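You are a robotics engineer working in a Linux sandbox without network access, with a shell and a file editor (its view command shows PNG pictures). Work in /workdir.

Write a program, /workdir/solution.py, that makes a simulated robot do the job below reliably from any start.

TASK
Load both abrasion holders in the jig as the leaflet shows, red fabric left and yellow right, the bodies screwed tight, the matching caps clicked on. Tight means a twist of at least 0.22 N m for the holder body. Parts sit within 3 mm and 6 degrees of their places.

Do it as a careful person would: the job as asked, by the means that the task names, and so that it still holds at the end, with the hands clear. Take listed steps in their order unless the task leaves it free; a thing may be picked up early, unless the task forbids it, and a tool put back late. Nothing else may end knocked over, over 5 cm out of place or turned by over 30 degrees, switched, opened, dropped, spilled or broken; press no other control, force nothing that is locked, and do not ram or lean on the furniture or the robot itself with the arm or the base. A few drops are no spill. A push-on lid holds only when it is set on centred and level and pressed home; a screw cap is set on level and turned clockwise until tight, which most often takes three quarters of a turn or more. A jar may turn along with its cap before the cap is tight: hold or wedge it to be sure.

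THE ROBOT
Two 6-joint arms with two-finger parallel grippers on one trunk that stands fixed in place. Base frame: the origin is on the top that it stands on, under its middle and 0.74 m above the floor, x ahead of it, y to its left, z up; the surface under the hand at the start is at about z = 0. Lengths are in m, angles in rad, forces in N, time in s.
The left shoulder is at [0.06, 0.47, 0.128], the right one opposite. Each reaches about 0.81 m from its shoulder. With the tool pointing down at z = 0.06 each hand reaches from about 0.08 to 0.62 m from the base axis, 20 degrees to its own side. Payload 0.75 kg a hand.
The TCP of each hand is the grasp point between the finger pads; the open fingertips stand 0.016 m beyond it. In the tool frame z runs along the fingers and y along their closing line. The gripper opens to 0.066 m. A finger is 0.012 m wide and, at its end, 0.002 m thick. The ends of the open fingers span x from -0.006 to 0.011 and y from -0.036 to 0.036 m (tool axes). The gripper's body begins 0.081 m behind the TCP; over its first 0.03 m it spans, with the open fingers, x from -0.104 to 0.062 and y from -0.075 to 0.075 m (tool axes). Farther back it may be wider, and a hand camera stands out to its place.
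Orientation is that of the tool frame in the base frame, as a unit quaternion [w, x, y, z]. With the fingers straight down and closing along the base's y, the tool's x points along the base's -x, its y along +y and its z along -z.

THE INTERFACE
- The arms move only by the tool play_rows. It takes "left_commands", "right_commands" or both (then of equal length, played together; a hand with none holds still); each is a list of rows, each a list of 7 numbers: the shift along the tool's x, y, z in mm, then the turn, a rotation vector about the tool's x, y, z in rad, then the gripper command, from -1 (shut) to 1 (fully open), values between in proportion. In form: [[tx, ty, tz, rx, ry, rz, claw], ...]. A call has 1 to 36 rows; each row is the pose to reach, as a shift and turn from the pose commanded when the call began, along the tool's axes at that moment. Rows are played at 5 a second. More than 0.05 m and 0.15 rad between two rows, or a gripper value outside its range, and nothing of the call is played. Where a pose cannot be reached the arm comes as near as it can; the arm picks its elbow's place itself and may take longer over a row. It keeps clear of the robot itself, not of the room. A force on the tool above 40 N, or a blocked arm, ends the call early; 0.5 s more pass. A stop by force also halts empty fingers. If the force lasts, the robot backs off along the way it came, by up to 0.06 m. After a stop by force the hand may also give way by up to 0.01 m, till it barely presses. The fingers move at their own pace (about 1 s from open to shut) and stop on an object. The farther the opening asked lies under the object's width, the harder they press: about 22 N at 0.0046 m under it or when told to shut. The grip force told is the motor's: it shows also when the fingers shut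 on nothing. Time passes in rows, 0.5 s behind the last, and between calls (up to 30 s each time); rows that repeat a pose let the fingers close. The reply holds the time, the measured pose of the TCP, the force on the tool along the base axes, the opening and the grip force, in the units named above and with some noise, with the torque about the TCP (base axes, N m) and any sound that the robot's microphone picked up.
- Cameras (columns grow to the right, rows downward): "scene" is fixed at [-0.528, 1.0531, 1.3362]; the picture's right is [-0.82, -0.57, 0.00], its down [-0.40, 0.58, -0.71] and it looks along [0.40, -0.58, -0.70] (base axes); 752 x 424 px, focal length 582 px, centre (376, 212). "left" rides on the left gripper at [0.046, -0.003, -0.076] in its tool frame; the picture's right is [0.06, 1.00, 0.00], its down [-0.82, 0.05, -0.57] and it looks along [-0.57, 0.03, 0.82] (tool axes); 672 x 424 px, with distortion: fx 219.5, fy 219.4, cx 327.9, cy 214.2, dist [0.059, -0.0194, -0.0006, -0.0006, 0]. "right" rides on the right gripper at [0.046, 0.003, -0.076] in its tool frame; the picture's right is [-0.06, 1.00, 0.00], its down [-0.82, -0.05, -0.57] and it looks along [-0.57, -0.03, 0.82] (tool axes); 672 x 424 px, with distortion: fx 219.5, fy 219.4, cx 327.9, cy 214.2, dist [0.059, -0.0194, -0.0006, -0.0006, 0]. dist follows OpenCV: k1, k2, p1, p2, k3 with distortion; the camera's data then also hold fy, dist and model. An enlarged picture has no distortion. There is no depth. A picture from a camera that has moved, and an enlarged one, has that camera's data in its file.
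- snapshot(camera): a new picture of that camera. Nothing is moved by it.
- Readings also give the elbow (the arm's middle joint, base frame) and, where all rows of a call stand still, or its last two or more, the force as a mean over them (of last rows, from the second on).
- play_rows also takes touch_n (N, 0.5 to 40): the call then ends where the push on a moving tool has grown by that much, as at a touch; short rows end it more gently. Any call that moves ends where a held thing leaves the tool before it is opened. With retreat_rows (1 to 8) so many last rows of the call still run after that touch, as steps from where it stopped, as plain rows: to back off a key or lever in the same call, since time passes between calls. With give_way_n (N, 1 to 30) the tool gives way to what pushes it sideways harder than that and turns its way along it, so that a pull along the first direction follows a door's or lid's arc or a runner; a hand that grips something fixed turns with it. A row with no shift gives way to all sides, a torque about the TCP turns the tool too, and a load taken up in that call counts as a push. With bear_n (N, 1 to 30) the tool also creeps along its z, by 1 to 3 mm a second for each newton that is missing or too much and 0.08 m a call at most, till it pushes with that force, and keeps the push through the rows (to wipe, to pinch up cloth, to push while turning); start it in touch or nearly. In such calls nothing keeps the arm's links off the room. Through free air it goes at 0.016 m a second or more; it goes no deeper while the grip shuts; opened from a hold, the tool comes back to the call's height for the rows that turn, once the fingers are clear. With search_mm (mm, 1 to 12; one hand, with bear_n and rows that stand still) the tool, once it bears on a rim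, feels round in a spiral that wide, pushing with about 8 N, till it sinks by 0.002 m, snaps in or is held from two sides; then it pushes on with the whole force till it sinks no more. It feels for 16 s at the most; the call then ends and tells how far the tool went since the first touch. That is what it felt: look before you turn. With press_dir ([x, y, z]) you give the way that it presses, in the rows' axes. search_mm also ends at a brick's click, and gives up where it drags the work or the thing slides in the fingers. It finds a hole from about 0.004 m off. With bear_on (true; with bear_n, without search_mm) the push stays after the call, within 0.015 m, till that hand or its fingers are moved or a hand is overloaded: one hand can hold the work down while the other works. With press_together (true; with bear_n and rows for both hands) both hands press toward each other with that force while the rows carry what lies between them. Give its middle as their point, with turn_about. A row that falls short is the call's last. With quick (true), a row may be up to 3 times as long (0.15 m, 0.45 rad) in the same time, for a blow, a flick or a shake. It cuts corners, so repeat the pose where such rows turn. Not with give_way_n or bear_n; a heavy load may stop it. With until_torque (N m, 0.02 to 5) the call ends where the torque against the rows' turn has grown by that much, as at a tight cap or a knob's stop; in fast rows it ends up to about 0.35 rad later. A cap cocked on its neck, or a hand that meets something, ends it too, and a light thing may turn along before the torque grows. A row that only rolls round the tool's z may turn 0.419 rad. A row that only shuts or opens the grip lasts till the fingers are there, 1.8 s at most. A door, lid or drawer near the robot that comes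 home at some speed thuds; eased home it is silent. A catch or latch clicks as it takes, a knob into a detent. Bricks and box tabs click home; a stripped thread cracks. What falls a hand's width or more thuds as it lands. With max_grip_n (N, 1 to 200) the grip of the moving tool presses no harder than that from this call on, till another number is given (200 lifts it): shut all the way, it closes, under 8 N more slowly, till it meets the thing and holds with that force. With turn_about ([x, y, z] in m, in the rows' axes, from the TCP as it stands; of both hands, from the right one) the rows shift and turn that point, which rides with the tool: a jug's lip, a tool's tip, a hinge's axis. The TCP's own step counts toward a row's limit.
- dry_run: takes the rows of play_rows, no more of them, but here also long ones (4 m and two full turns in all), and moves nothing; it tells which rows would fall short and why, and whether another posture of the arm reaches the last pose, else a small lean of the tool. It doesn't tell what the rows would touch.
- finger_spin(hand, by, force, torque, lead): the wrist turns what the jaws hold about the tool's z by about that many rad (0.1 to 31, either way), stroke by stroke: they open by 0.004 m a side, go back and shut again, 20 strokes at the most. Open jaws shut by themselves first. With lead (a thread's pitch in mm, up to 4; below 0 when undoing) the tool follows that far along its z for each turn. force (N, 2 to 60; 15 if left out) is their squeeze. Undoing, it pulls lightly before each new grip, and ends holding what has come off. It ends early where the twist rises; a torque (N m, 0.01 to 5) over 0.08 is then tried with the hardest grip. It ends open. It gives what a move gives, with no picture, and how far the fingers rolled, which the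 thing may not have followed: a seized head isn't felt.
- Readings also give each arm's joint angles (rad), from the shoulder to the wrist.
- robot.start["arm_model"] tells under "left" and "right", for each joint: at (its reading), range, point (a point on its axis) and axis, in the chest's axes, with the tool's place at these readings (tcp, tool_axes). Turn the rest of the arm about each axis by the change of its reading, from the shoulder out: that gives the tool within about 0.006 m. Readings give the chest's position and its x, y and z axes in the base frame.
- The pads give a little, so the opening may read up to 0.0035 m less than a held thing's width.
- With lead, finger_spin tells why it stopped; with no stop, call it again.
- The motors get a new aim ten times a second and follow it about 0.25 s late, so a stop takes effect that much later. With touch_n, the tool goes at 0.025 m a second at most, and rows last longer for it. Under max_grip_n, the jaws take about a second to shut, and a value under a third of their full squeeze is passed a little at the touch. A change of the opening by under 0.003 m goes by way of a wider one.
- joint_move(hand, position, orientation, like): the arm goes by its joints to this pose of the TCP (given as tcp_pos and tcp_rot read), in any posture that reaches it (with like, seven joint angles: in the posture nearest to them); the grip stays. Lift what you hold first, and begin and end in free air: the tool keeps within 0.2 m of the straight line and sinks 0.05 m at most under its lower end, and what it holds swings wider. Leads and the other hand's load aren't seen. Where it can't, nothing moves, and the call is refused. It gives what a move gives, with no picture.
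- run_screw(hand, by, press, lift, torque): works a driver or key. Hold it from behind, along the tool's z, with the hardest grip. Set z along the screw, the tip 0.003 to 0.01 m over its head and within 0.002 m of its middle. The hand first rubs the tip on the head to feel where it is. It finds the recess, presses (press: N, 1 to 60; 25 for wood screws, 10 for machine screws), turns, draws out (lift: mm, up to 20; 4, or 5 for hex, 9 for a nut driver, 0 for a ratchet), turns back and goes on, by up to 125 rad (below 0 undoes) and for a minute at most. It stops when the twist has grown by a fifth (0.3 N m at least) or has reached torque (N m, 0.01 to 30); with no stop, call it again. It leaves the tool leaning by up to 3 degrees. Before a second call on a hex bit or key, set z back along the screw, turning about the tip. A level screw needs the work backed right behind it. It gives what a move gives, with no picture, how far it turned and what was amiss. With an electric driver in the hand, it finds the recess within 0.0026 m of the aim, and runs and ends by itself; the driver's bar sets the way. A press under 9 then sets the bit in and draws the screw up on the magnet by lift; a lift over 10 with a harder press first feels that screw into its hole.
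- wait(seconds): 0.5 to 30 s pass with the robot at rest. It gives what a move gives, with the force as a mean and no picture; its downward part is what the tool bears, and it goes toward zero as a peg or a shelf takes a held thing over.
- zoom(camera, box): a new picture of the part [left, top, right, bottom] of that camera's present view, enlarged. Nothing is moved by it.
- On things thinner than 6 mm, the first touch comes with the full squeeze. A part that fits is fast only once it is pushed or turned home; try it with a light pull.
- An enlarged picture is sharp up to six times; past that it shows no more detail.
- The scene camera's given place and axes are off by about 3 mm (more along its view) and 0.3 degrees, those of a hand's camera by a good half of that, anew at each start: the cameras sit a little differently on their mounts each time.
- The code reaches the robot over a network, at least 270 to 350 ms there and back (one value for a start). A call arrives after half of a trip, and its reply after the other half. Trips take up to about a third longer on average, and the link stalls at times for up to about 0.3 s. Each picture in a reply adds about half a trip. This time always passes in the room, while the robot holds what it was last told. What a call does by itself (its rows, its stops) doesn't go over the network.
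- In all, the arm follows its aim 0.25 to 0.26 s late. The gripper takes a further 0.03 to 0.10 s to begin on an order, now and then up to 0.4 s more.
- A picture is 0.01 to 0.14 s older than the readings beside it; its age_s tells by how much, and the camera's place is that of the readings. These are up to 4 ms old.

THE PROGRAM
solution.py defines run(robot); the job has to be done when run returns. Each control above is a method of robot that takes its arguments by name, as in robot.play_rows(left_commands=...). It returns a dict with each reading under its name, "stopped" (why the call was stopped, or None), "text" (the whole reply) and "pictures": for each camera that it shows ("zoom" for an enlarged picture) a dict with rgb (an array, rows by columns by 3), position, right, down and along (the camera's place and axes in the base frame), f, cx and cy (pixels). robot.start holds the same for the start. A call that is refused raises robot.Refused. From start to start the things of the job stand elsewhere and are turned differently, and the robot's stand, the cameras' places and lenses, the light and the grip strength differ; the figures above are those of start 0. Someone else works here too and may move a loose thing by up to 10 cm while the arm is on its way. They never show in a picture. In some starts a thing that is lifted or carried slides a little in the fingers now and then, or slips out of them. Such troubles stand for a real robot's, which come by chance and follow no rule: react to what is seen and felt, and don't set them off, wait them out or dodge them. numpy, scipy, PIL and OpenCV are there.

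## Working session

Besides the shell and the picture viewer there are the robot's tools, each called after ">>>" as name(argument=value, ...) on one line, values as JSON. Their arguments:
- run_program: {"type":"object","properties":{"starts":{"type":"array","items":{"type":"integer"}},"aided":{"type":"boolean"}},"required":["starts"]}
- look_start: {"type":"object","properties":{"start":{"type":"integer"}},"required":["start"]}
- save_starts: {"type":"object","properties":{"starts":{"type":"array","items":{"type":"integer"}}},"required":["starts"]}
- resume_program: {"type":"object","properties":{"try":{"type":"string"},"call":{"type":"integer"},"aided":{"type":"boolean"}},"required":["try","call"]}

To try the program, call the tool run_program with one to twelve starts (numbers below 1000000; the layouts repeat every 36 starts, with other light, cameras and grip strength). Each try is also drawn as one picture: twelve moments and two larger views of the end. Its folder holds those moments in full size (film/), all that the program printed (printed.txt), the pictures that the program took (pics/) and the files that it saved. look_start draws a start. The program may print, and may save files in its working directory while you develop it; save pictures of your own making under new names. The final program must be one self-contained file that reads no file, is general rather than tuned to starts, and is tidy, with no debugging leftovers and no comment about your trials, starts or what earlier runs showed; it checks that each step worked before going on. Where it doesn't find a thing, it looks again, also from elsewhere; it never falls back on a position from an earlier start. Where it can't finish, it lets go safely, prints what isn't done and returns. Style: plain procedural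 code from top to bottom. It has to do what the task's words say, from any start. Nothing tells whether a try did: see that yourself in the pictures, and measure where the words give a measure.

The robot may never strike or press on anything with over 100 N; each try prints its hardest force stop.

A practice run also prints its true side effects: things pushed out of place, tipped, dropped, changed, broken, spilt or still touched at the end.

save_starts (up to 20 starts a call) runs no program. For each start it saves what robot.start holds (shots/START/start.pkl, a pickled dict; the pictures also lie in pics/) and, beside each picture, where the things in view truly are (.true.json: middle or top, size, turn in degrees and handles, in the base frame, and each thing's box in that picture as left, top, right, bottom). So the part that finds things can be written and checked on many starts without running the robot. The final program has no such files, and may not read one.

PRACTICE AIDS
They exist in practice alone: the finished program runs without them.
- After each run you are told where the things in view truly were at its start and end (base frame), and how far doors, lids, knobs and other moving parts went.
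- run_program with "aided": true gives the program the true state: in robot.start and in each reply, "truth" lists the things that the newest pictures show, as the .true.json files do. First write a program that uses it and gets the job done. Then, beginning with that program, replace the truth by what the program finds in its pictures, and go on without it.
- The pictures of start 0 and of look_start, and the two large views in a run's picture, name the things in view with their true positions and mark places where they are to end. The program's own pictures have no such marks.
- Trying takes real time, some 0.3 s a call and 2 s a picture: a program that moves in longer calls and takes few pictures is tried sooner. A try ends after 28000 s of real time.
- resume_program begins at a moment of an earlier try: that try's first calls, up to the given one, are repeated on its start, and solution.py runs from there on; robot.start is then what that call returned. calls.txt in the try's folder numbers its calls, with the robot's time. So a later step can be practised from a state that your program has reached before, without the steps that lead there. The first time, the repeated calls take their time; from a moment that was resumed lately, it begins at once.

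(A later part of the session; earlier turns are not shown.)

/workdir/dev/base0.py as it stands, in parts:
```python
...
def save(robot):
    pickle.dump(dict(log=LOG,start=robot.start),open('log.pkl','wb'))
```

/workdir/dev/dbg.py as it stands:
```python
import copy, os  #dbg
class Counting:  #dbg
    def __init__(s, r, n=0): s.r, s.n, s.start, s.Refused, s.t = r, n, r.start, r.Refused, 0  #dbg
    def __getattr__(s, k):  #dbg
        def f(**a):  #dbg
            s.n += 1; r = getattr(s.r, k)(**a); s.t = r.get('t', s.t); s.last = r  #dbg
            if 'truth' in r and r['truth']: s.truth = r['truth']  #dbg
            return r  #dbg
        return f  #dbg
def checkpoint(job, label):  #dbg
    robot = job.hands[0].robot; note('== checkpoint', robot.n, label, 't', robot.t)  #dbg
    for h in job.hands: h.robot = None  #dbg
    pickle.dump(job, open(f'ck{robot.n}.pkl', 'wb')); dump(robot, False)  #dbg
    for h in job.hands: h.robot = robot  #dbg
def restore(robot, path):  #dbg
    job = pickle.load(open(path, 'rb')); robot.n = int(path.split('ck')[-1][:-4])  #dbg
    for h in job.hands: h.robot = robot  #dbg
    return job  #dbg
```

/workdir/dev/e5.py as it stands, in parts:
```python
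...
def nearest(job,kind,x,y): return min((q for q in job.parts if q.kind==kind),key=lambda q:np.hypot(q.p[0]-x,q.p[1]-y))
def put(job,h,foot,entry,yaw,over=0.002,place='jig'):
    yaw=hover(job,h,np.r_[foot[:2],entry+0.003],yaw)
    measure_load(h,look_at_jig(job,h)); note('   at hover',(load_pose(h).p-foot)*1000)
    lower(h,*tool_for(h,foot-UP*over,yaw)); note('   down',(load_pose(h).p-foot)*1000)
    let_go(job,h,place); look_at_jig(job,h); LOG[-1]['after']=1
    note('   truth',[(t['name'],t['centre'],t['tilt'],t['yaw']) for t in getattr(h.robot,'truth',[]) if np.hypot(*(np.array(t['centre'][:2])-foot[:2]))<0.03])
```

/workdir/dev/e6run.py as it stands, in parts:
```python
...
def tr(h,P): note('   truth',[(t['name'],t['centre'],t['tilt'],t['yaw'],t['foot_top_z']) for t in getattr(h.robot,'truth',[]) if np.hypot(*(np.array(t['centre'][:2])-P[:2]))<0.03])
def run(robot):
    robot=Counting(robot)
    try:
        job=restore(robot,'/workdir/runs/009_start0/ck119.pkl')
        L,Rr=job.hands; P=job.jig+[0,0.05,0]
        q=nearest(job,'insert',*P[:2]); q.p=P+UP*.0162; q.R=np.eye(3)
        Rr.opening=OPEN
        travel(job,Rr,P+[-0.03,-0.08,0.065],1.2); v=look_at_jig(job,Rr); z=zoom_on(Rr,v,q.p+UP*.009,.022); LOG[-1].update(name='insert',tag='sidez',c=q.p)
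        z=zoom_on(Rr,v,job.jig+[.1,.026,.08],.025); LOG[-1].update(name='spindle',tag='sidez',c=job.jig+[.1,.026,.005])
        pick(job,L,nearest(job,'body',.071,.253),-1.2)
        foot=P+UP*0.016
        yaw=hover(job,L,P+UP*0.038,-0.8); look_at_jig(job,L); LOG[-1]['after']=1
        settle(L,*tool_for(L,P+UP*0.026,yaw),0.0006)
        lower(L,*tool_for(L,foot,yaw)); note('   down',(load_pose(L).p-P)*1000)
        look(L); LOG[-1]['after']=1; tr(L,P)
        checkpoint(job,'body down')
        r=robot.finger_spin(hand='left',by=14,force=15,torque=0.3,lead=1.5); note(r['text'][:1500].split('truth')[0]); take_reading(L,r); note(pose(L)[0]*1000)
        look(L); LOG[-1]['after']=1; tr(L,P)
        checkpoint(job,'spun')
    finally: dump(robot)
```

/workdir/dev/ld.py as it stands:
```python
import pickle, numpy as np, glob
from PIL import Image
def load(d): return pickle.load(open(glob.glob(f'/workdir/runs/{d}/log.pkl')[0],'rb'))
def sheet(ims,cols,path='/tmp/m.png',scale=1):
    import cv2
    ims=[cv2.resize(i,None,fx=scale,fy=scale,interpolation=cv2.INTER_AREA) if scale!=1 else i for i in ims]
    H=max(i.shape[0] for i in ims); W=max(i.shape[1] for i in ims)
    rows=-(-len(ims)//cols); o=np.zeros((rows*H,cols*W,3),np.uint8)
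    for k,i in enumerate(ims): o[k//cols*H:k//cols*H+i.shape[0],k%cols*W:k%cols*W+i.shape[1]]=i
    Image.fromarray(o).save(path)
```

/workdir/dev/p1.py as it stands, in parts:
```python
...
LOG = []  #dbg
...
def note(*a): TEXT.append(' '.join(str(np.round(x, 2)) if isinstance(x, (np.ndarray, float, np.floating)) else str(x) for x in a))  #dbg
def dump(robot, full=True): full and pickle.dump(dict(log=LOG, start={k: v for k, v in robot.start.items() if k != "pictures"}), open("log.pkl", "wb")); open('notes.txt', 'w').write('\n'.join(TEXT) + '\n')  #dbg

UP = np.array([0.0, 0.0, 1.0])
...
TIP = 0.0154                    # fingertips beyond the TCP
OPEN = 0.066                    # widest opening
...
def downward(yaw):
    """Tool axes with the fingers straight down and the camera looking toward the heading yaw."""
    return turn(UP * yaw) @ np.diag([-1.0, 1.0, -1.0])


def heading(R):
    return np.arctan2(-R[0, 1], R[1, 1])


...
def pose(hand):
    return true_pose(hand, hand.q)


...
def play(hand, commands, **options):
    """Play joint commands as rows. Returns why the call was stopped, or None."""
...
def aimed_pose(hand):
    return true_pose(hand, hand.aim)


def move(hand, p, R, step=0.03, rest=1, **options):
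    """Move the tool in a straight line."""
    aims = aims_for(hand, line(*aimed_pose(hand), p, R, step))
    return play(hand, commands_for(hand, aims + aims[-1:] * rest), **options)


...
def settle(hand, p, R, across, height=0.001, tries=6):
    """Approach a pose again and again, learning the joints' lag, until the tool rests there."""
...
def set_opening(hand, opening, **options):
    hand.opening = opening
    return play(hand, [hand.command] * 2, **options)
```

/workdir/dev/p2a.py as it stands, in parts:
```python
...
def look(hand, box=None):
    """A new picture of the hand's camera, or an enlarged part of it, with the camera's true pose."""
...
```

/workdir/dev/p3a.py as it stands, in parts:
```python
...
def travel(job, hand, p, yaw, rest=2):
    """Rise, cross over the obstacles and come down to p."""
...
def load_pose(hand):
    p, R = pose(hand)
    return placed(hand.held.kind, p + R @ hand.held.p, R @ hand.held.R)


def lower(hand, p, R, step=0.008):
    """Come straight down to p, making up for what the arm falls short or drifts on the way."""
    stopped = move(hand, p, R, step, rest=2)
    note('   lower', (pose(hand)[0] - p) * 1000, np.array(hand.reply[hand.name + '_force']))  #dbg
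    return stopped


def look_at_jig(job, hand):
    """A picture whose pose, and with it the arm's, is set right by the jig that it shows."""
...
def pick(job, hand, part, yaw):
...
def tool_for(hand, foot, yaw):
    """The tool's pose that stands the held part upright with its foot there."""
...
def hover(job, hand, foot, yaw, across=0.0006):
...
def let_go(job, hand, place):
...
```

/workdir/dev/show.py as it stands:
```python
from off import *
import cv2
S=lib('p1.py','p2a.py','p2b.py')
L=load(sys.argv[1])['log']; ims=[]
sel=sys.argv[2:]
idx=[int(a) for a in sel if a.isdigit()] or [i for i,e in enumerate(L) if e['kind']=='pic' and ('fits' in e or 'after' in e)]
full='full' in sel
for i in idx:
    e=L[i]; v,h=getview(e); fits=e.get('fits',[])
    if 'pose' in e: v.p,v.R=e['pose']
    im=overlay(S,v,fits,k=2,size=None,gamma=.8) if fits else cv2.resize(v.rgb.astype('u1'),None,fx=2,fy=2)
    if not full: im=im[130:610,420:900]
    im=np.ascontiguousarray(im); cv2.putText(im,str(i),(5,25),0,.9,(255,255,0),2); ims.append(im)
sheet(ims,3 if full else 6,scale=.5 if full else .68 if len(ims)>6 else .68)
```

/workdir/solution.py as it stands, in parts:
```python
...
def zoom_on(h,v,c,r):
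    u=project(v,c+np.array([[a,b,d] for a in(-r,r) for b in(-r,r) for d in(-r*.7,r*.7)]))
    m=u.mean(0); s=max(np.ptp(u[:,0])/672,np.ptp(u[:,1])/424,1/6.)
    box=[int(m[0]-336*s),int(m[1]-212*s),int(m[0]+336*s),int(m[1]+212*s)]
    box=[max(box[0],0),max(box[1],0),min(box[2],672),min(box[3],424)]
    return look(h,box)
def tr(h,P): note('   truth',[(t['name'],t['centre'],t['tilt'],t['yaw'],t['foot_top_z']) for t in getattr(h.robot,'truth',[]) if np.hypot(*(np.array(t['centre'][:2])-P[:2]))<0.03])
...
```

>>> resume_program(try="009_start0", call=119, aided=true)

```text
start 0: the program ran to its end; ended at 303 s after 29 calls; force stops 0; side effects: ab body0 is still touched; picture: runs/010_start0/film.png
truly, at the start (base frame, m): ring nut middle [0.264, 0.15, 0.007], turned 140.0 degrees; red fabric disc middle [0.364, -0.125, 0.02], turned 87.0 degrees; foam disc middle [0.362, 0.125, 0.021], turned 90.0 degrees; steel insert middle [0.097, 0.006, 0.009], turned -170.0 degrees; spindle middle [0.362, -0.014, 0.051], turned 90.0 degrees; loading weight middle [0.34, 0.306, 0.012], turned -37.0 degrees; ring nut middle [0.467, -0.396, 0.007], turned -158.0 degrees; yellow fabric disc middle [0.362, 0.055, 0.02], turned 90.0 degrees; foam disc middle [0.362, -0.205, 0.021], turned 90.0 degrees; steel insert middle [0.153, -0.184, 0.009], turned 133.0 degrees; spindle middle [0.362, -0.066, 0.051], turned 90.0 degrees; loading weight middle [0.267, -0.407, 0.012], turned 76.0 degrees; holder body middle [0.071, 0.253, 0.021], turned 145.0 degrees; red marker cap middle [0.181, 0.006, 0.008], turned -2.0 degrees; holder body middle [0.029, -0.258, 0.021], turned -29.0 degrees; yellow marker cap middle [0.151, 0.18, 0.008], turned -9.0 degrees
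truly, at the end (base frame, m): ring nut middle [0.262, 0.01, 0.015], turned -151.0 degrees; steel insert middle [0.097, 0.006, 0.009], turned -170.0 degrees; spindle middle [0.362, -0.014, 0.051], turned 90.0 degrees; loading weight middle [0.34, 0.306, 0.012], turned -37.0 degrees; ring nut middle [0.467, -0.396, 0.007], turned -158.0 degrees; yellow fabric disc middle [0.362, 0.055, 0.02], turned 90.0 degrees; foam disc middle [0.362, -0.205, 0.021], turned 90.0 degrees; spindle middle [0.362, -0.066, 0.051], turned 90.0 degrees; loading weight middle [0.267, -0.407, 0.012], turned 76.0 degrees; holder body middle [0.262, 0.01, 0.041], turned -11.0 degrees; red marker cap middle [0.181, 0.006, 0.008], turned -2.0 degrees; holder body middle [0.029, -0.258, 0.021], turned -29.0 degrees; yellow marker cap middle [0.151, 0.18, 0.008], turned -9.0 degrees; leaflet middle [0.553, 0.091, 0.133], turned -91.0 degrees
```

```bash
cd /workdir/dev; grep -v "jig fit\|  cal \|^right\|^chest" ../runs/010_start0/notes.txt | sed 's/  */ /g' | cut -c1-420; tail -4 ../runs/010_start0/calls.txt; python3 show.py 010_start0; cp /tmp/m.png /tmp/m1.png; python3 - <<'E'
from off import *
L=load('010_start0')['log']
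sheet([e['view']['rgb'] for e in L if 'name' in e],2)
a=Image.open('/tmp/m1.png'); b=Image.open('/tmp/m.png'); o=Image.new('RGB',(a.width,a.height+b.height)); o.paste(a,(0,0)); o.paste(b,(0,a.height)); o.save('/tmp/m.png')
E
```

```text
 trim [-0.27 0.24 0.06]
 seen 6 holder body 0.68 188 [ 0.36 0.9 -0.19]
 settle 0 [ 2.26 -0.18 0.63] [ -1.57 -2.45 -0.42 -13.2 0.92 6.68] [ 2.85 -11.87 -8.76 -1.65 6.41 5.82]
 settle 1 [0.15 0.32 0.05] [ 1.4 -2.18 1.98 -3.23 -1.35 4.37] [ 1.28 -14.32 -9.18 -14.85 7.33 12.5 ]
 lower [0.18 1.34 0. ] [ 0.8 -1.8 5.1]
 gripped holder body 50.9 21.9 [ 0.18 1.44 -0.4 ]
 held 12 body 0.51 157 [ 0.94 0.95 -0.46 7.25 -0. 30.17]
 lifted 50.9 [ 1.79 -0.5 20.92]
 trim [-0.04 -0.12 0.06]
 held 14 body 0.56 157 [ 0.33 -0.13 0.1 -5.28 0. 5.22]
 settle 0 [-2.91 -0.78 -3.55] [ -0.5 7.79 -1.36 17.17 1.26 -11.08] [ 1.28 -14.32 -9.18 -14.85 7.33 12.5 ]
 settle 1 [-0.06 -0.85 1.44] [ 2.76 -2.78 -0.05 -5.32 -2.71 1.36] [ 0.79 -6.53 -10.54 2.32 8.59 1.42]
 settle 2 [-0.97 0.26 -0.84] [ 1.95 -3.9 9.79 -1. -9.87 3.81] [ 2.17 -7.92 -10.57 -0.34 7.24 2.1 ]
 settle 3 [-0.69 0.74 0.09] [ 0.5 -3.16 5.16 0.49 -1.69 4.36] [ 3.14 -9.87 -5.67 -0.84 2.3 4.01]
 settle 4 [ 0.2 -0.48 1.1 ] [ -0.77 3.67 -10.35 2.11 11.17 -0.35] [ 3.39 -11.44 -3.09 -0.59 1.46 6.18]
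 trim [-0.01 -0.25 0.08]
 settle 0 [ 0.86 -0.74 2.2 ] [ 0.51 -0.03 -7.66 -4.02 6.44 3.36] [ 3.39 -11.44 -3.09 -0.59 1.46 6.18]
 settle 1 [-0.45 0.87 -0.99] [-0.12 -3.85 10.3 0.68 -9.1 -4.86] [ 3.9 -11.47 -10.75 -4.61 7.9 9.54]
 settle 2 [ 0.02 1.75 -0.66] [-3.32 -3.42 8.23 5.11 -3.08 -0.81] [ 3.84 -13.4 -5.6 -4.27 3.35 7.11]
 settle 3 [-0.35 -0.04 0.13] [ 1.08 2.44 -4.84 -1.07 6.82 -1.51] [ 2.18 -15.11 -1.49 -1.72 1.81 6.71]
 lower [ 0.36 -0.41 3.83] [-1.8 -0.2 11.5]
 down [ 0.38 -0.33 19.84]
 truth [('ring nut', [0.262, 0.01, 0.015], 0, -150.0, [0.008, 0.022]), ('red fabric disc', [0.262, 0.009, 0.011], 0, 28.0, [0.01, 0.012]), ('steel insert', [0.262, 0.009, 0.025], 0, 135.0, [0.016, 0.034]), ('holder body', [0.262, 0.009, 0.042], 0, 169.0, [0.021, 0.062])]
== checkpoint 146 body down t 271.4
t: 302.4
left_tcp_pos: [0.2586, 0.0067, 0.0382]
left_tcp_rot: [-0.003, 0.848, -0.529, 0.028]
left_force: [1.3, -2.4, 2.7]
left_torque: [0.12, 0.2, 0.07]
left_grip_width: 0.0515
left_grip_force: 14.5
left_joint angles: [1.182, 0.585, 0.0, 1.351, -0.042, 1.162, -3.06]
left_elbow: [0.1395, 0.2703, 0.3448]
fingers rolled: 3.211
strokes: 5
stopped: the arm has no room for the strokes
[261.17 11.62 36.34]
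 truth [('ring nut', [0.262, 0.01, 0.015], 0, -151.0, [0.008, 0.022]), ('red fabric disc', [0.262, 0.009, 0.012], 0, 26.0, [0.01, 0.013]), ('steel insert', [0.262, 0.009, 0.025], 0, 133.0, [0.016, 0.035]), ('holder body', [0.262, 0.01, 0.041], 0, -11.0, [0.021, 0.062])]
== checkpoint 148 spun t 302.4
145 271.4 s play_rows
146 271.8 s snapshot
147 302.4 s finger_spin
148 302.8 s snapshot
```

View /tmp/m.png

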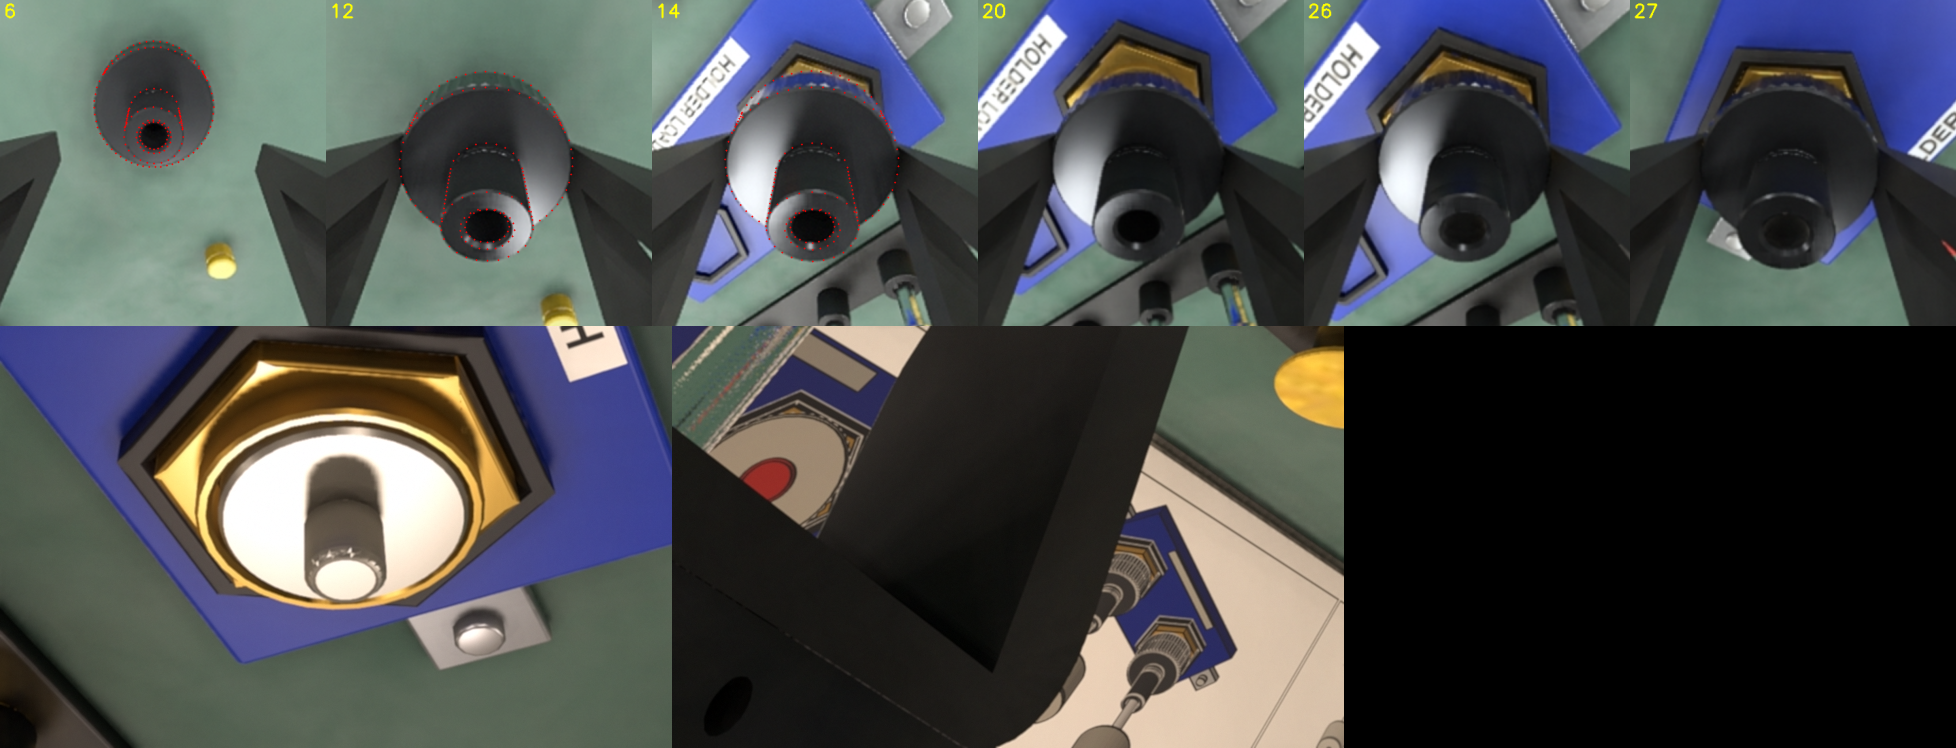

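```bash
cd /workdir/dev; python3 - <<'E'
s=open('e6run.py').read()
s=s[:s.index('def run(robot)')]
open('e6.py','w').write(s)
E
cat > e7run.py <<'E'
def roll(h,by,step=0.14,**o):
    n=int(abs(by)/step)+1
    cmds=[h.command+np.r_[0,0,0,0,0,-by*(i+1)/n] for i in range(n)]
    h.aim=h.aim+np.r_[0,0,0,0,0,-by]
    s=play(h,cmds+cmds[-1:],**o)
    note('   roll',h.q[5],h.command[5],s,np.array(h.reply['left_torque']),np.array(h.reply['left_force']),pose(h)[0]*1000,h.width*1000)
    return s
def run(robot):
    robot=Counting(robot)
    try:
        job=restore(robot,'/workdir/runs/010_start0/ck146.pkl')
        L,Rr=job.hands; P=job.jig+[0,0.05,0]
        note(L.q)
        set_opening(L,OPEN)
        done=False
        for stroke in range(3):
            roll(L,L.command[5]-2.6)
            p,R=aimed_pose(L); settle(L,P+UP*(0.027+TIP),downward(heading(R)),0.0006)
            set_opening(L,0)
            move(L,P+UP*(0.025+TIP),aimed_pose(L)[1],0.003)
            for k in range(6):
                if roll(L,0.85,until_torque=0.15): done=True; break
                look(L); note([(t['centre'],t['yaw'],t['tilt']) for t in robot.truth if t['name']=='holder body' and abs(t['centre'][0]-.262)<.02])
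            if done: break
            set_opening(L,OPEN)
        checkpoint(job,'snug')
        for k in range(8):
            roll(L,0.04,0.02); look(L); note([(t['centre'],t['yaw'],t['tilt']) for t in robot.truth if t['name'] in('holder body','ring nut') and abs(t['centre'][0]-.262)<.02])
    finally: dump(robot)
E
cat p1.py dbg.py p2a.py p2b.py p3a.py e5.py e6.py e7run.py > ../solution.py
```

```text
(no output)
```

>>> resume_program(try="010_start0", call=146, aided=true)

```text
start 0: the program ran to its end; ended at 398 s after 74 calls; force stops 0; side effects: none; picture: runs/011_start0/film.png
truly, at the start (base frame, m): ring nut middle [0.264, 0.15, 0.007], turned 140.0 degrees; red fabric disc middle [0.364, -0.125, 0.02], turned 87.0 degrees; foam disc middle [0.362, 0.125, 0.021], turned 90.0 degrees; steel insert middle [0.097, 0.006, 0.009], turned -170.0 degrees; spindle middle [0.362, -0.014, 0.051], turned 90.0 degrees; loading weight middle [0.34, 0.306, 0.012], turned -37.0 degrees; ring nut middle [0.467, -0.396, 0.007], turned -158.0 degrees; yellow fabric disc middle [0.362, 0.055, 0.02], turned 90.0 degrees; foam disc middle [0.362, -0.205, 0.021], turned 90.0 degrees; steel insert middle [0.153, -0.184, 0.009], turned 133.0 degrees; spindle middle [0.362, -0.066, 0.051], turned 90.0 degrees; loading weight middle [0.267, -0.407, 0.012], turned 76.0 degrees; holder body middle [0.071, 0.253, 0.021], turned 145.0 degrees; red marker cap middle [0.181, 0.006, 0.008], turned -2.0 degrees; holder body middle [0.029, -0.258, 0.021], turned -29.0 degrees; yellow marker cap middle [0.151, 0.18, 0.008], turned -9.0 degrees
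truly, at the end (base frame, m): ring nut middle [0.262, 0.01, 0.015], turned -151.0 degrees; steel insert middle [0.097, 0.006, 0.009], turned -170.0 degrees; spindle middle [0.362, -0.014, 0.051], turned 90.0 degrees; loading weight middle [0.34, 0.306, 0.012], turned -37.0 degrees; ring nut middle [0.467, -0.396, 0.007], turned -158.0 degrees; yellow fabric disc middle [0.362, 0.055, 0.02], turned 90.0 degrees; foam disc middle [0.362, -0.205, 0.021], turned 90.0 degrees; spindle middle [0.362, -0.066, 0.051], turned 90.0 degrees; loading weight middle [0.267, -0.407, 0.012], turned 76.0 degrees; holder body middle [0.262, 0.01, 0.038], turned 15.0 degrees; red marker cap middle [0.181, 0.006, 0.008], turned -2.0 degrees; holder body middle [0.029, -0.258, 0.021], turned -29.0 degrees; yellow marker cap middle [0.151, 0.18, 0.008], turned -9.0 degrees; leaflet middle [0.553, 0.091, 0.133], turned -91.0 degrees
```

```bash
cd /workdir/dev; grep -v "jig fit\|  cal \|^right\|^chest" ../runs/011_start0/notes.txt | sed 's/  */ /g' | cut -c1-260
```

```text
[ 1.17 0.58 1.34 -0.03 1.17 0.34]
 roll 2.59 2.6 None [ 0.08 -0.04 -0.09] [-1. 2.9 1.4] [264.02 10.68 33.25] 66.0
 settle 0 [-0.33 -0.61 -1.15] [ 1.15 4.99 -4.79 -0.18 2.88 -1.51] [ 2.18 -15.11 -1.49 -1.72 1.81 6.71]
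 settle 1 [ 1.37 -0.62 1.12] [-0.48 1.05 -5.82 -4.12 2.73 -1.83] [ 2.76 -12.61 -3.88 -1.81 3.25 5.96]
 settle 2 [-0.03 -1.32 0.03] [ 0.9 3.18 -5.75 0.5 1.25 2.33] [ 2.52 -12.09 -6.79 -3.87 4.62 5.04]
 settle 3 [-0.04 -0.53 -0.05] [-0.97 2.92 -5.02 3.87 3.94 0.62] [ 2.97 -10.5 -9.67 -3.62 5.25 6.21]
 roll 1.75 1.74 None [-0.35 -0.03 0.02] [-1.7 3. 2.7] [262.56 10.29 40.44] 51.2
[([0.262, 0.01, 0.042], 120.0, 0)]
 roll 0.9 0.89 None [0.24 0.09 0.05] [ 2.5 -8.1 11.2] [262.76 10.09 39.84] 51.2
[([0.262, 0.01, 0.041], 71.0, 0)]
 roll 0.05 0.04 None [0.16 0.23 0.03] [ 1.8 -2.3 6.9] [262.47 9.89 39.53] 51.2
[([0.262, 0.01, 0.041], 22.0, 0)]
 roll -0.8 -0.81 None [0.12 0.2 0.08] [ 0.7 -2.7 6.8] [262.07 10.19 38.95] 50.9
[([0.262, 0.01, 0.041], -27.0, 0)]
 roll -1.65 -1.66 None [0.31 0.07 0.02] [ 2.4 -9.1 10.4] [262.07 10.39 38.65] 50.9
[([0.262, 0.01, 0.041], -76.0, 0)]
 roll -2.5 -2.51 None [0.09 0.13 0.02] [ 1.4 -4.5 6.4] [262.27 10.39 38.65] 50.7
[([0.262, 0.01, 0.041], -125.0, 0)]
 roll 2.6 2.6 None [-0.04 -0.04 -0.01] [-1. 3.8 0.5] [262.04 12.8 36.31] 65.9
 settle 0 [-0.53 -0.52 0.25] [ 0.75 2.33 -5.03 1.7 5.2 0.17] [ 2.97 -10.5 -9.67 -3.62 5.25 6.21]
 settle 1 [-0.54 0.37 0.95] [-0.71 -1.77 -0.25 3.75 3.9 -0.47] [ 3.34 -9.34 -12.19 -2.77 7.85 6.29]
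 roll 1.76 1.75 None [-0.08 0.11 0.1 ] [-2.8 6.6 5.8] [262.86 10.69 42.53] 51.4
[([0.262, 0.01, 0.04], -173.0, 0)]
 roll 0.91 0.9 None [0.01 0.04 0.06] [ 0.7 -0.5 6.6] [263.07 10.09 42.32] 51.4
[([0.262, 0.01, 0.04], 138.0, 0)]
 roll 0.06 0.05 None [-0.09 0.18 0.07] [-0.2 1. 6.3] [262.67 9.68 42.12] 51.4
[([0.262, 0.01, 0.04], 90.0, 0)]
 roll -0.79 -0.8 None [-0.13 0.19 0.06] [-1.4 0.6 5.6] [261.77 9.79 41.82] 51.4
[([0.262, 0.01, 0.04], 41.0, 0)]
 roll -1.64 -1.65 None [-0.42 -0.05 0.05] [-4. 8. 3.] [261.87 9.99 41.23] 51.4
[([0.262, 0.01, 0.04], -7.0, 0)]
 roll -2.49 -2.5 None [0.14 0.1 0.06] [ 1.3 -2.4 8.1] [261.87 10.39 40.84] 51.4
[([0.262, 0.01, 0.039], -56.0, 0)]
 roll 2.59 2.6 None [ 0.18 0.07 -0.04] [-1. -0.2 1.8] [261.76 12.21 36.98] 65.9
 settle 0 [-0.13 -0.12 0.43] [ 0.2 -1.23 0.62 0.36 -0.71 0.02] [ 3.34 -9.34 -12.19 -2.77 7.85 6.29]
 roll 1.76 1.75 None [0.23 0.24 0.09] [ 3.2 -7.5 12. ] [261.77 10. 40.93] 49.9
[([0.262, 0.01, 0.039], -102.0, 0)]
 roll 0.91 0.9 None [0.17 0.06 0.04] [ 0.4 -4.6 11.2] [261.77 10.5 40.64] 49.9
[([0.262, 0.01, 0.039], -150.0, 0)]
 roll 0.06 0.05 None [0.09 0.19 0.04] [ 0.9 -4.4 7.7] [262.17 10.7 40.24] 49.9
[([0.262, 0.01, 0.039], 161.0, 0)]
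 roll -0.79 -0.8 None [0. 0.16 0.07] [ 2.2 -3.8 7.2] [262.66 10.79 39.83] 49.9
[([0.262, 0.01, 0.039], 113.0, 0)]
 roll -1.64 -1.65 None [-0.29 0.02 0.08] [-2.6 6.6 1.2] [263.06 10.68 39.83] 49.9
[([0.262, 0.01, 0.039], 64.0, 0)]
 roll -2.49 -2.5 None [-0.12 -0.06 0.07] [-0.9 1.7 1.5] [262.67 9.99 39.52] 49.9
[([0.262, 0.01, 0.038], 15.0, 0)]
== checkpoint 204 snug t 380.5
 roll -2.53 -2.54 None [-0.07 0. 0.02] [0.1 0. 1.8] [262.36 11.19 38.17] 65.8
[([0.262, 0.01, 0.015], -151.0, 0), ([0.262, 0.01, 0.038], 15.0, 0)]
 roll -2.57 -2.58 None [-0.2 -0.01 0.04] [-1.9 5.5 0.4] [262.46 11.39 37.77] 65.8
[([0.262, 0.01, 0.015], -151.0, 0), ([0.262, 0.01, 0.038], 15.0, 0)]
 roll -2.61 -2.62 None [-0.23 -0.03 0. ] [-2.1 5.5 0.7] [262.46 11.49 37.58] 65.8
[([0.262, 0.01, 0.015], -151.0, 0), ([0.262, 0.01, 0.038], 15.0, 0)]
 roll -2.65 -2.66 None [-0.09 0.03 0.02] [-0.4 1.2 0.9] [262.66 11.8 36.67] 65.8
[([0.262, 0.01, 0.015], -151.0, 0), ([0.262, 0.01, 0.038], 15.0, 0)]
 roll -2.69 -2.7 None [0.2 0.02 0.02] [-0.2 0.5 2. ] [261.85 12.4 36.21] 65.8
[([0.262, 0.01, 0.015], -151.0, 0), ([0.262, 0.01, 0.038], 15.0, 0)]
 roll -2.73 -2.74 None [0.13 0.11 0.03] [ 1.1 -2.9 2.3] [262.36 12.4 35.89] 65.8
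[([0.262, 0.01, 0.015], -151.0, 0), ([0.262, 0.01, 0.038], 15.0, 0)]
 roll -2.78 -2.78 None [ 0.18 0.03 -0.02] [-1.1 1.2 0.8] [261.95 12.1 35.3 ] 65.8
[([0.262, 0.01, 0.015], -151.0, 0), ([0.262, 0.01, 0.038], 15.0, 0)]
 roll -2.81 -2.82 None [-0.08 0.03 0.02] [-1.4 3.3 0.7] [262.56 12.51 35.2 ] 65.8
[([0.262, 0.01, 0.015], -151.0, 0), ([0.262, 0.01, 0.038], 15.0, 0)]
```

```bash
cd /workdir/dev; sed -i 's#010_start0/ck146#011_start0/ck204#; s/for k in range(8):/for k in range(7):/' e7run.py; cat p1.py dbg.py p2a.py p2b.py p3a.py e5.py e6.py e7run.py > ../solution.py
```

```text
(no output)
```

>>> resume_program(try="011_start0", call=204, aided=true)

```text
start 0: the program ran to its end; ended at 424 s after 29 calls; force stops 0; side effects: ab body0 is still touched; picture: runs/012_start0/film.png
truly, at the start (base frame, m): ring nut middle [0.264, 0.15, 0.007], turned 140.0 degrees; red fabric disc middle [0.364, -0.125, 0.02], turned 87.0 degrees; foam disc middle [0.362, 0.125, 0.021], turned 90.0 degrees; steel insert middle [0.097, 0.006, 0.009], turned -170.0 degrees; spindle middle [0.362, -0.014, 0.051], turned 90.0 degrees; loading weight middle [0.34, 0.306, 0.012], turned -37.0 degrees; ring nut middle [0.467, -0.396, 0.007], turned -158.0 degrees; yellow fabric disc middle [0.362, 0.055, 0.02], turned 90.0 degrees; foam disc middle [0.362, -0.205, 0.021], turned 90.0 degrees; steel insert middle [0.153, -0.184, 0.009], turned 133.0 degrees; spindle middle [0.362, -0.066, 0.051], turned 90.0 degrees; loading weight middle [0.267, -0.407, 0.012], turned 76.0 degrees; holder body middle [0.071, 0.253, 0.021], turned 145.0 degrees; red marker cap middle [0.181, 0.006, 0.008], turned -2.0 degrees; holder body middle [0.029, -0.258, 0.021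], turned -29.0 degrees; yellow marker cap middle [0.151, 0.18, 0.008], turned -9.0 degrees
truly, at the end (base frame, m): ring nut middle [0.262, 0.01, 0.015], turned -152.0 degrees; steel insert middle [0.097, 0.006, 0.009], turned -170.0 degrees; spindle middle [0.362, -0.014, 0.051], turned 90.0 degrees; loading weight middle [0.34, 0.306, 0.012], turned -37.0 degrees; ring nut middle [0.467, -0.396, 0.007], turned -158.0 degrees; foam disc middle [0.362, -0.205, 0.021], turned 90.0 degrees; spindle middle [0.362, -0.066, 0.051], turned 90.0 degrees; loading weight middle [0.267, -0.407, 0.012], turned 76.0 degrees; holder body middle [0.262, 0.01, 0.037], turned 146.0 degrees; red marker cap middle [0.181, 0.006, 0.008], turned -2.0 degrees; holder body middle [0.029, -0.258, 0.021], turned -29.0 degrees; yellow marker cap middle [0.151, 0.18, 0.008], turned -9.0 degrees; leaflet middle [0.553, 0.091, 0.133], turned -91.0 degrees
```

```bash
cd /workdir/dev; grep -v "jig fit\|  cal \|^right\|^chest" ../runs/012_start0/notes.txt | sed 's/  */ /g' | cut -c1-460
```

```text
[ 1.17 0.6 1.32 -0.01 1.2 -2.49]
 roll 2.61 2.6 None [-0.02 0.06 -0.02] [-2.1 4.6 1.1] [262.55 12.71 35.8 ] 65.8
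 settle 0 [ 0.07 0.39 -0.47] [-0.34 -2.73 6.5 -0.23 -6.98 -4.4 ] [ 3.34 -9.34 -12.19 -2.77 7.85 6.29]
 roll 1.76 1.75 None [0.2 0.05 0.05] [ 0.9 -2.7 7.4] [263.06 10.99 39.94] 50.5
[([0.262, 0.01, 0.038], -33.0, 0)]
 roll 0.91 0.9 None [0.12 0.08 0. ] [ 0.3 -2.2 5.7] [262.97 10.5 39.53] 49.9
[([0.262, 0.01, 0.038], -83.0, 0)]
 roll 0.05 0.05 None [0.22 0.09 0.05] [ 2. -8. 9.7] [262.47 9.99 39.53] 50.0
[([0.262, 0.011, 0.038], -132.0, 0)]
 roll -0.79 -0.8 None [0.19 0.25 0.08] [ 0.1 -2.7 6.2] [261.97 10.3 39.23] 50.0
[([0.262, 0.011, 0.037], 178.0, 0)]
 reply 15 408.8 ['stopped in row 5 (left hand): the torque grew by the amount asked; the commanded pose is now the measured one']
 roll -1.24 -1.24 stopped in row 5 (left hand): the torque grew by the amount asked; the commanded pose is now the measured one [ 0.23 0.12 -0.04] [ 1.9 -5.5 1.9] [262.07 10.09 39.14] 50.0
== checkpoint 219 snug t 408.8
 roll -1.26 -1.28 None [0.23 0.19 0.09] [ 2.5 -3.5 3.3] [261.97 9.99 39.24] 50.0
[([0.262, 0.01, 0.015], -151.0, 0), ([0.262, 0.01, 0.037], 151.0, 0)]
 roll -1.28 -1.32 None [0.32 0.17 0.41] [ 1.9 -5. 3.4] [262.07 10.09 39.24] 50.0
[([0.262, 0.01, 0.015], -152.0, 0), ([0.262, 0.01, 0.037], 150.0, 0)]
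 roll -1.31 -1.36 None [0. 0.05 0.54] [-1. 1.1 0.8] [262.07 10.09 39.23] 50.0
[([0.262, 0.01, 0.015], -152.0, 0), ([0.262, 0.01, 0.037], 149.0, 0)]
 roll -1.34 -1.4 None [0.18 0.18 0.61] [ 1.8 -3.6 2.5] [262.17 10.19 39.23] 50.0
[([0.262, 0.01, 0.015], -152.0, 0), ([0.262, 0.01, 0.037], 147.0, 0)]
 roll -1.39 -1.44 None [-0.07 -0.01 0.55] [-1.1 1.5 1.2] [262.47 10.39 39.14] 50.3
[([0.262, 0.01, 0.015], -152.0, 0), ([0.262, 0.01, 0.037], 147.0, 0)]
 roll -1.43 -1.48 None [-0.04 0.02 0.5 ] [-0.6 2.7 0.7] [263.16 10.79 38.93] 50.7
[([0.262, 0.01, 0.015], -152.0, 0), ([0.262, 0.01, 0.037], 147.0, 0)]
 roll -1.47 -1.52 None [-0.1 -0.01 0.46] [-1.1 3.9 -1.6] [263.85 11.28 38.84] 50.7
[([0.262, 0.01, 0.015], -152.0, 0), ([0.262, 0.01, 0.037], 146.0, 0)]
```

```bash
cd /workdir/dev
python3 - <<'E'
s=open('e7run.py').read()
open('e7.py','w').write(s[:s.index('def run(robot)')])
E
cat > e8run.py <<'E'
def run(robot):
    robot=Counting(robot)
    try:
        job=restore(robot,'/workdir/runs/012_start0/ck219.pkl')
        L,Rr=job.hands; P=job.jig+[0,0.05,0]
        for k in range(8):
            roll(L,0.025,0.02)
            if L.reply['left_torque'][2]>0.35: break
        q=L.load; let_go(job,L,'jig'); q.p=P+UP*.0165; q.R=np.eye(3)
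        q=nearest(job,'spindle',.362,-.066)
        pick(job,Rr,q,1.0); v=look(Rr); z=zoom_on(Rr,v,load_pose(Rr).p+UP*.08,.02); LOG[-1].update(name='spindle',tag='heldz')
        z=zoom_on(Rr,v,load_pose(Rr).p+UP*.02,.03); LOG[-1].update(name='spindle',tag='heldz')
        checkpoint(job,'spindle held')
        put(job,Rr,P+UP*.0345,0.0575,1.0); tr(Rr,P); q.p=P+UP*.0345; q.R=np.eye(3)
        travel(job,Rr,P+[-0.03,-0.08,0.155],1.2); v=look_at_jig(job,Rr); z=zoom_on(Rr,v,q.p+UP*.075,.025); LOG[-1].update(name='spindle',tag='sidez',c=q.p)
        checkpoint(job,'spindle')
        q=nearest(job,'weight',.34,.306)
        pick(job,L,q,-0.8); checkpoint(job,'weight held')
        put(job,L,P+UP*.0875,0.1265,-0.8); tr(L,P); q.p=P+UP*.0875; q.R=np.eye(3)
        checkpoint(job,'weight')
        q=nearest(job,'cap',.151,.18)
        pick(job,L,q,-0.8); checkpoint(job,'cap held')
        yaw=hover(job,L,P+UP*0.130,-0.8); look_at_jig(job,L); LOG[-1]['after']=1
        for z in (0.122,0.116,0.110,0.104,0.098,0.092):
            lower(L,*tool_for(L,P+UP*z,yaw)); note('   down',z,(load_pose(L).p-P)*1000); look(L); tr(L,P)
        let_go(job,L,'jig'); look_at_jig(job,L); LOG[-1]['after']=1; tr(L,P)
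    finally: dump(robot)
E
sed -i "s/^def tr(h,P).*/def tr(h,P): note('   truth',[(t['name'][-7:],t['tilt'],t['centre'][:2],t['foot_top_z']) for t in getattr(h.robot,'truth',[]) if np.hypot(*(np.array(t['centre'][:2])-P[:2]))<0.03 and t['centre'][2]>.05])/" e6.py
cat p1.py dbg.py p2a.py p2b.py p3a.py e5.py e6.py e7.py e8run.py > ../solution.py
```

```text
(no output)
```

>>> resume_program(try="012_start0", call=219, aided=true)

```text
start 0: the program ran to its end; ended at 555 s after 83 calls; force stops 0; side effects: none; picture: runs/013_start0/film.png
truly, at the start (base frame, m): ring nut middle [0.264, 0.15, 0.007], turned 140.0 degrees; red fabric disc middle [0.364, -0.125, 0.02], turned 87.0 degrees; foam disc middle [0.362, 0.125, 0.021], turned 90.0 degrees; steel insert middle [0.097, 0.006, 0.009], turned -170.0 degrees; spindle middle [0.362, -0.014, 0.051], turned 90.0 degrees; loading weight middle [0.34, 0.306, 0.012], turned -37.0 degrees; ring nut middle [0.467, -0.396, 0.007], turned -158.0 degrees; yellow fabric disc middle [0.362, 0.055, 0.02], turned 90.0 degrees; foam disc middle [0.362, -0.205, 0.021], turned 90.0 degrees; steel insert middle [0.153, -0.184, 0.009], turned 133.0 degrees; spindle middle [0.362, -0.066, 0.051], turned 90.0 degrees; loading weight middle [0.267, -0.407, 0.012], turned 76.0 degrees; holder body middle [0.071, 0.253, 0.021], turned 145.0 degrees; red marker cap middle [0.181, 0.006, 0.008], turned -2.0 degrees; holder body middle [0.029, -0.258, 0.021], turned -29.0 degrees; yellow marker cap middle [0.151, 0.18, 0.008], turned -9.0 degrees
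truly, at the end (base frame, m): ring nut middle [0.262, 0.01, 0.015], turned -152.0 degrees; steel insert middle [0.097, 0.006, 0.009], turned -170.0 degrees; loading weight middle [0.263, 0.01, 0.104], turned -39.0 degrees; ring nut middle [0.467, -0.396, 0.007], turned -158.0 degrees; yellow fabric disc middle [0.362, 0.055, 0.02], turned 90.0 degrees; foam disc middle [0.362, -0.205, 0.021], turned 90.0 degrees; spindle middle [0.262, 0.01, 0.084], turned 85.0 degrees; loading weight middle [0.267, -0.407, 0.012], turned 76.0 degrees; holder body middle [0.262, 0.01, 0.037], turned 150.0 degrees; red marker cap middle [0.181, 0.006, 0.008], turned -2.0 degrees; holder body middle [0.029, -0.258, 0.021], turned -29.0 degrees; yellow marker cap middle [0.263, 0.01, 0.128], turned -22.0 degrees; leaflet middle [0.553, 0.091, 0.133], turned -91.0 degrees
```

```bash
cd /workdir/dev; grep -v "jig fit\|  cal \|^right\|^chest" ../runs/013_start0/notes.txt | sed 's/  */ /g; s/\(settle [0-9] [^]]*\]\).*/\1/' | cut -c1-260;  python3 show.py 013_start0; cp /tmp/m.png /tmp/m1.png; python3 - <<'E'
from off import *
L=load('013_start0')['log']
sheet([e['view']['rgb'] for e in L if 'name' in e],3)
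a=Image.open('/tmp/m1.png'); b=Image.open('/tmp/m.png'); o=Image.new('RGB',(b.width,a.height+b.height)); o.paste(a,(0,0)); o.paste(b,(0,a.height)); o.save('/tmp/m.png')
E
```

```text
 roll -1.23 -1.26 None [0.38 0.07 0.08] [ 2.3 -5.1 3.9] [261.87 9.8 39.04] 49.8
 roll -1.25 -1.29 None [0.3 0.25 0.14] [ 1.8 -5.4 4.1] [261.88 9.9 39.03] 49.8
 roll -1.27 -1.31 None [0.37 0.07 0.32] [ 0.9 -5.6 5. ] [262.06 9.99 39.03] 49.8
 roll -1.28 -1.34 None [0.27 0.18 0.5 ] [ 1. -4.3 2.4] [262.07 9.99 39.03] 49.8
 trim [0.42 0.17 1.09]
 seen 8 spindle 0.64 95 [ 0.76 0.17 -0.4 ]
 settle 0 [-3.12 -0.36 0.02]
 settle 1 [-0.72 -0.48 -0.93]
 lower [-0.26 -0.66 -1.61] [1.3 2.2 3.6]
 gripped spindle 9.1 22.4 [-0.46 -0.76 -2.41]
 held 14 spindle 0.48 65 [-0.78 -1.75 0.33 -6.68 0. -3.04]
 lifted 9.1 [ 0.91 0.77 79.25]
== checkpoint 237 spindle held t 438.0
 trim [-0.22 -0.47 0.72]
 held 19 spindle 0.71 62 [-0.59 0.9 -0.08 5.18 -0. -6.13]
 settle 0 [-0.66 -0.74 -2.33]
 settle 1 [-0.64 0.69 0.48]
 settle 2 [ 0.45 0.08 -1.23]
 trim [-0.48 -0.38 0.25]
 held 23 spindle 0.82 61 [ 0.48 -1.23 -0.08 1.88 -0. -12.37]
 at hover [ 1.36 -0.66 25.75]
 lower [0.63 0.87 6.56] [-0.1 1.8 12.4]
 down [1.23 1.99 4.54]
 trim [-0.2 -0.63 0.74]
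 truth [('ring nut', [0.262, 0.01, 0.015], 0, -152.0), ('spindle', [0.262, 0.01, 0.084], 0, 90.0), ('holder body', [0.262, 0.01, 0.037], 0, 150.0)]
 truth [('spindle', 0, [0.262, 0.01], [0.038, 0.13])]
 trim [-0.35 0.32 0.15]
== checkpoint 250 spindle t 461.6
 seen 33 loading weight 0.65 197 [-0.56 -0.73 -1.1 ]
 settle 0 [-3.02 0.89 9.58]
 settle 1 [-6.36 2.04 -9.72]
 settle 2 [-1.72 -1.85 -0.01]
 settle 3 [ 1.38 -0.63 -0.7 ]
 lower [ 1.38 -0.49 -0.38] [ 1.1 -0.8 4.1]
 gripped loading weight 50.8 21.9 [ 0.67 -0.1 -1.28]
 held 41 weight 0.75 149 [-5.08 -0.33 -0.7 0.72 -0. -5.3 ]
 lifted 50.8 [-1.66 -0.7 21.82]
== checkpoint 261 weight held t 483.8
 trim [-0.12 -0.12 -0.16]
 held 43 weight 0.76 149 [ 0.13 -0.19 -0.01 -0.54 0. 3.48]
 settle 0 [ 7.18 -2.51 -0.78]
 settle 1 [ 0.18 0.44 -3.83]
 settle 2 [ 0.09 0.24 -0.47]
 trim [-0.06 -0.01 0.09]
 held 47 weight 0.86 146 [ 0.12 0.07 -0.05 5.87 0. 45.29]
 at hover [ 0.3 0.11 41.41]
 lower [ 0.55 -0.02 5.72] [ 4.7 -11.8 2. ]
 down [ 0.73 -0.12 3.73]
 trim [-0.18 0.13 -0.1 ]
 truth [('ring nut', [0.262, 0.01, 0.015], 0, -152.0), ('loading weight', [0.263, 0.01, 0.104], 0, -35.0), ('spindle', [0.262, 0.01, 0.084], 0, 89.0), ('holder body', [0.262, 0.01, 0.037], 0, 150.0)]
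 truth [(' weight', 0, [0.263, 0.01], [0.092, 0.116]), ('spindle', 0, [0.262, 0.01], [0.038, 0.13])]
== checkpoint 271 weight t 504.7
 seen 53 yellow marker cap 0.62 64 [ 0.65 0.17 -0.51]
 settle 0 [-3.98 -5.23 3.04]
 settle 1 [0.57 0.6 0.33]
 lower [ 0.69 0.83 -0.13] [-0.4 -0.8 3.6]
 gripped yellow marker cap 16.8 22.0 [ 0.78 1.23 -0.42]
 held 59 cap 0.67 27 [ 0.91 -0.13 -0.19 0.91 -0. 18.92]
 lifted 16.8 [ 4.55 -0.2 18.79]
== checkpoint 279 cap held t 519.8
 trim [-0.08 -0.08 -0.16]
 held 61 cap 0.7 27 [ 0.17 -0.38 -0.25 -0.18 -0. 12.2 ]
 settle 0 [ 6.05 6.09 -1.08]
 settle 1 [ 1.13 0.05 -4.61]
 settle 2 [-0.65 -1.19 3.74]
 settle 3 [0.04 1.45 0.53]
 settle 4 [-0.65 0.25 -0.26]
 trim [-0.01 0.04 -0.04]
 lower [ 0.71 -0.5 0.25] [ 0.6 -2.1 4.3]
 down 0.12 [ 0.8 -0.52 122.23]
 truth [(' weight', 0, [0.263, 0.01], [0.092, 0.116]), ('spindle', 0, [0.262, 0.01], [0.038, 0.13]), ('ker cap', 2, [0.262, 0.01], [0.122, 0.139])]
 reply 71 541.9 ['heard: snap']
 lower [ 1.11 -0.98 3.34] [ 1.2 -4.4 12.3]
 down 0.12 [ 1.23 -1.02 119.31]
 truth [(' weight', 1, [0.263, 0.009], [0.091, 0.116]), ('spindle', 1, [0.262, 0.009], [0.038, 0.13]), ('ker cap', 1, [0.263, 0.009], [0.12, 0.136])]
 lower [ 1.61 -1.97 8.58] [ 2.8 -7.4 17.7]
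 down 0.11 [ 1.83 -2.25 118.5 ]
 truth [(' weight', 2, [0.263, 0.009], [0.091, 0.117]), ('spindle', 2, [0.263, 0.009], [0.037, 0.13]), ('ker cap', 2, [0.263, 0.008], [0.12, 0.136])]
 lower [ 1.81 -2.34 10.16] [ 1.5 -5.2 14. ]
 down 0.1 [ 2.08 -2.69 114.06]
 truth [(' weight', 2, [0.263, 0.009], [0.091, 0.117]), ('spindle', 2, [0.262, 0.009], [0.037, 0.13]), ('ker cap', 2, [0.263, 0.008], [0.12, 0.136])]
 lower [ 2.11 -2.63 14.83] [ 1.3 -5.6 21.7]
 down 0.1 [ 2.42 -3.08 112.72]
 truth [(' weight', 2, [0.263, 0.009], [0.091, 0.117]), ('spindle', 2, [0.263, 0.009], [0.037, 0.13]), ('ker cap', 2, [0.263, 0.008], [0.12, 0.136])]
 lower [ 2.31 -2.32 20.88] [ 2. -4.8 25.6]
 down 0.09 [ 2.69 -2.96 112.74]
 truth [(' weight', 2, [0.263, 0.009], [0.091, 0.117]), ('spindle', 2, [0.263, 0.009], [0.037, 0.13]), ('ker cap', 2, [0.263, 0.008], [0.12, 0.136])]
 trim [-0.28 -0.1 -0.14]
 truth [(' weight', 0, [0.263, 0.01], [0.092, 0.116]), ('spindle', 0, [0.262, 0.01], [0.038, 0.13]), ('ker cap', 0, [0.263, 0.01], [0.12, 0.136])]
```

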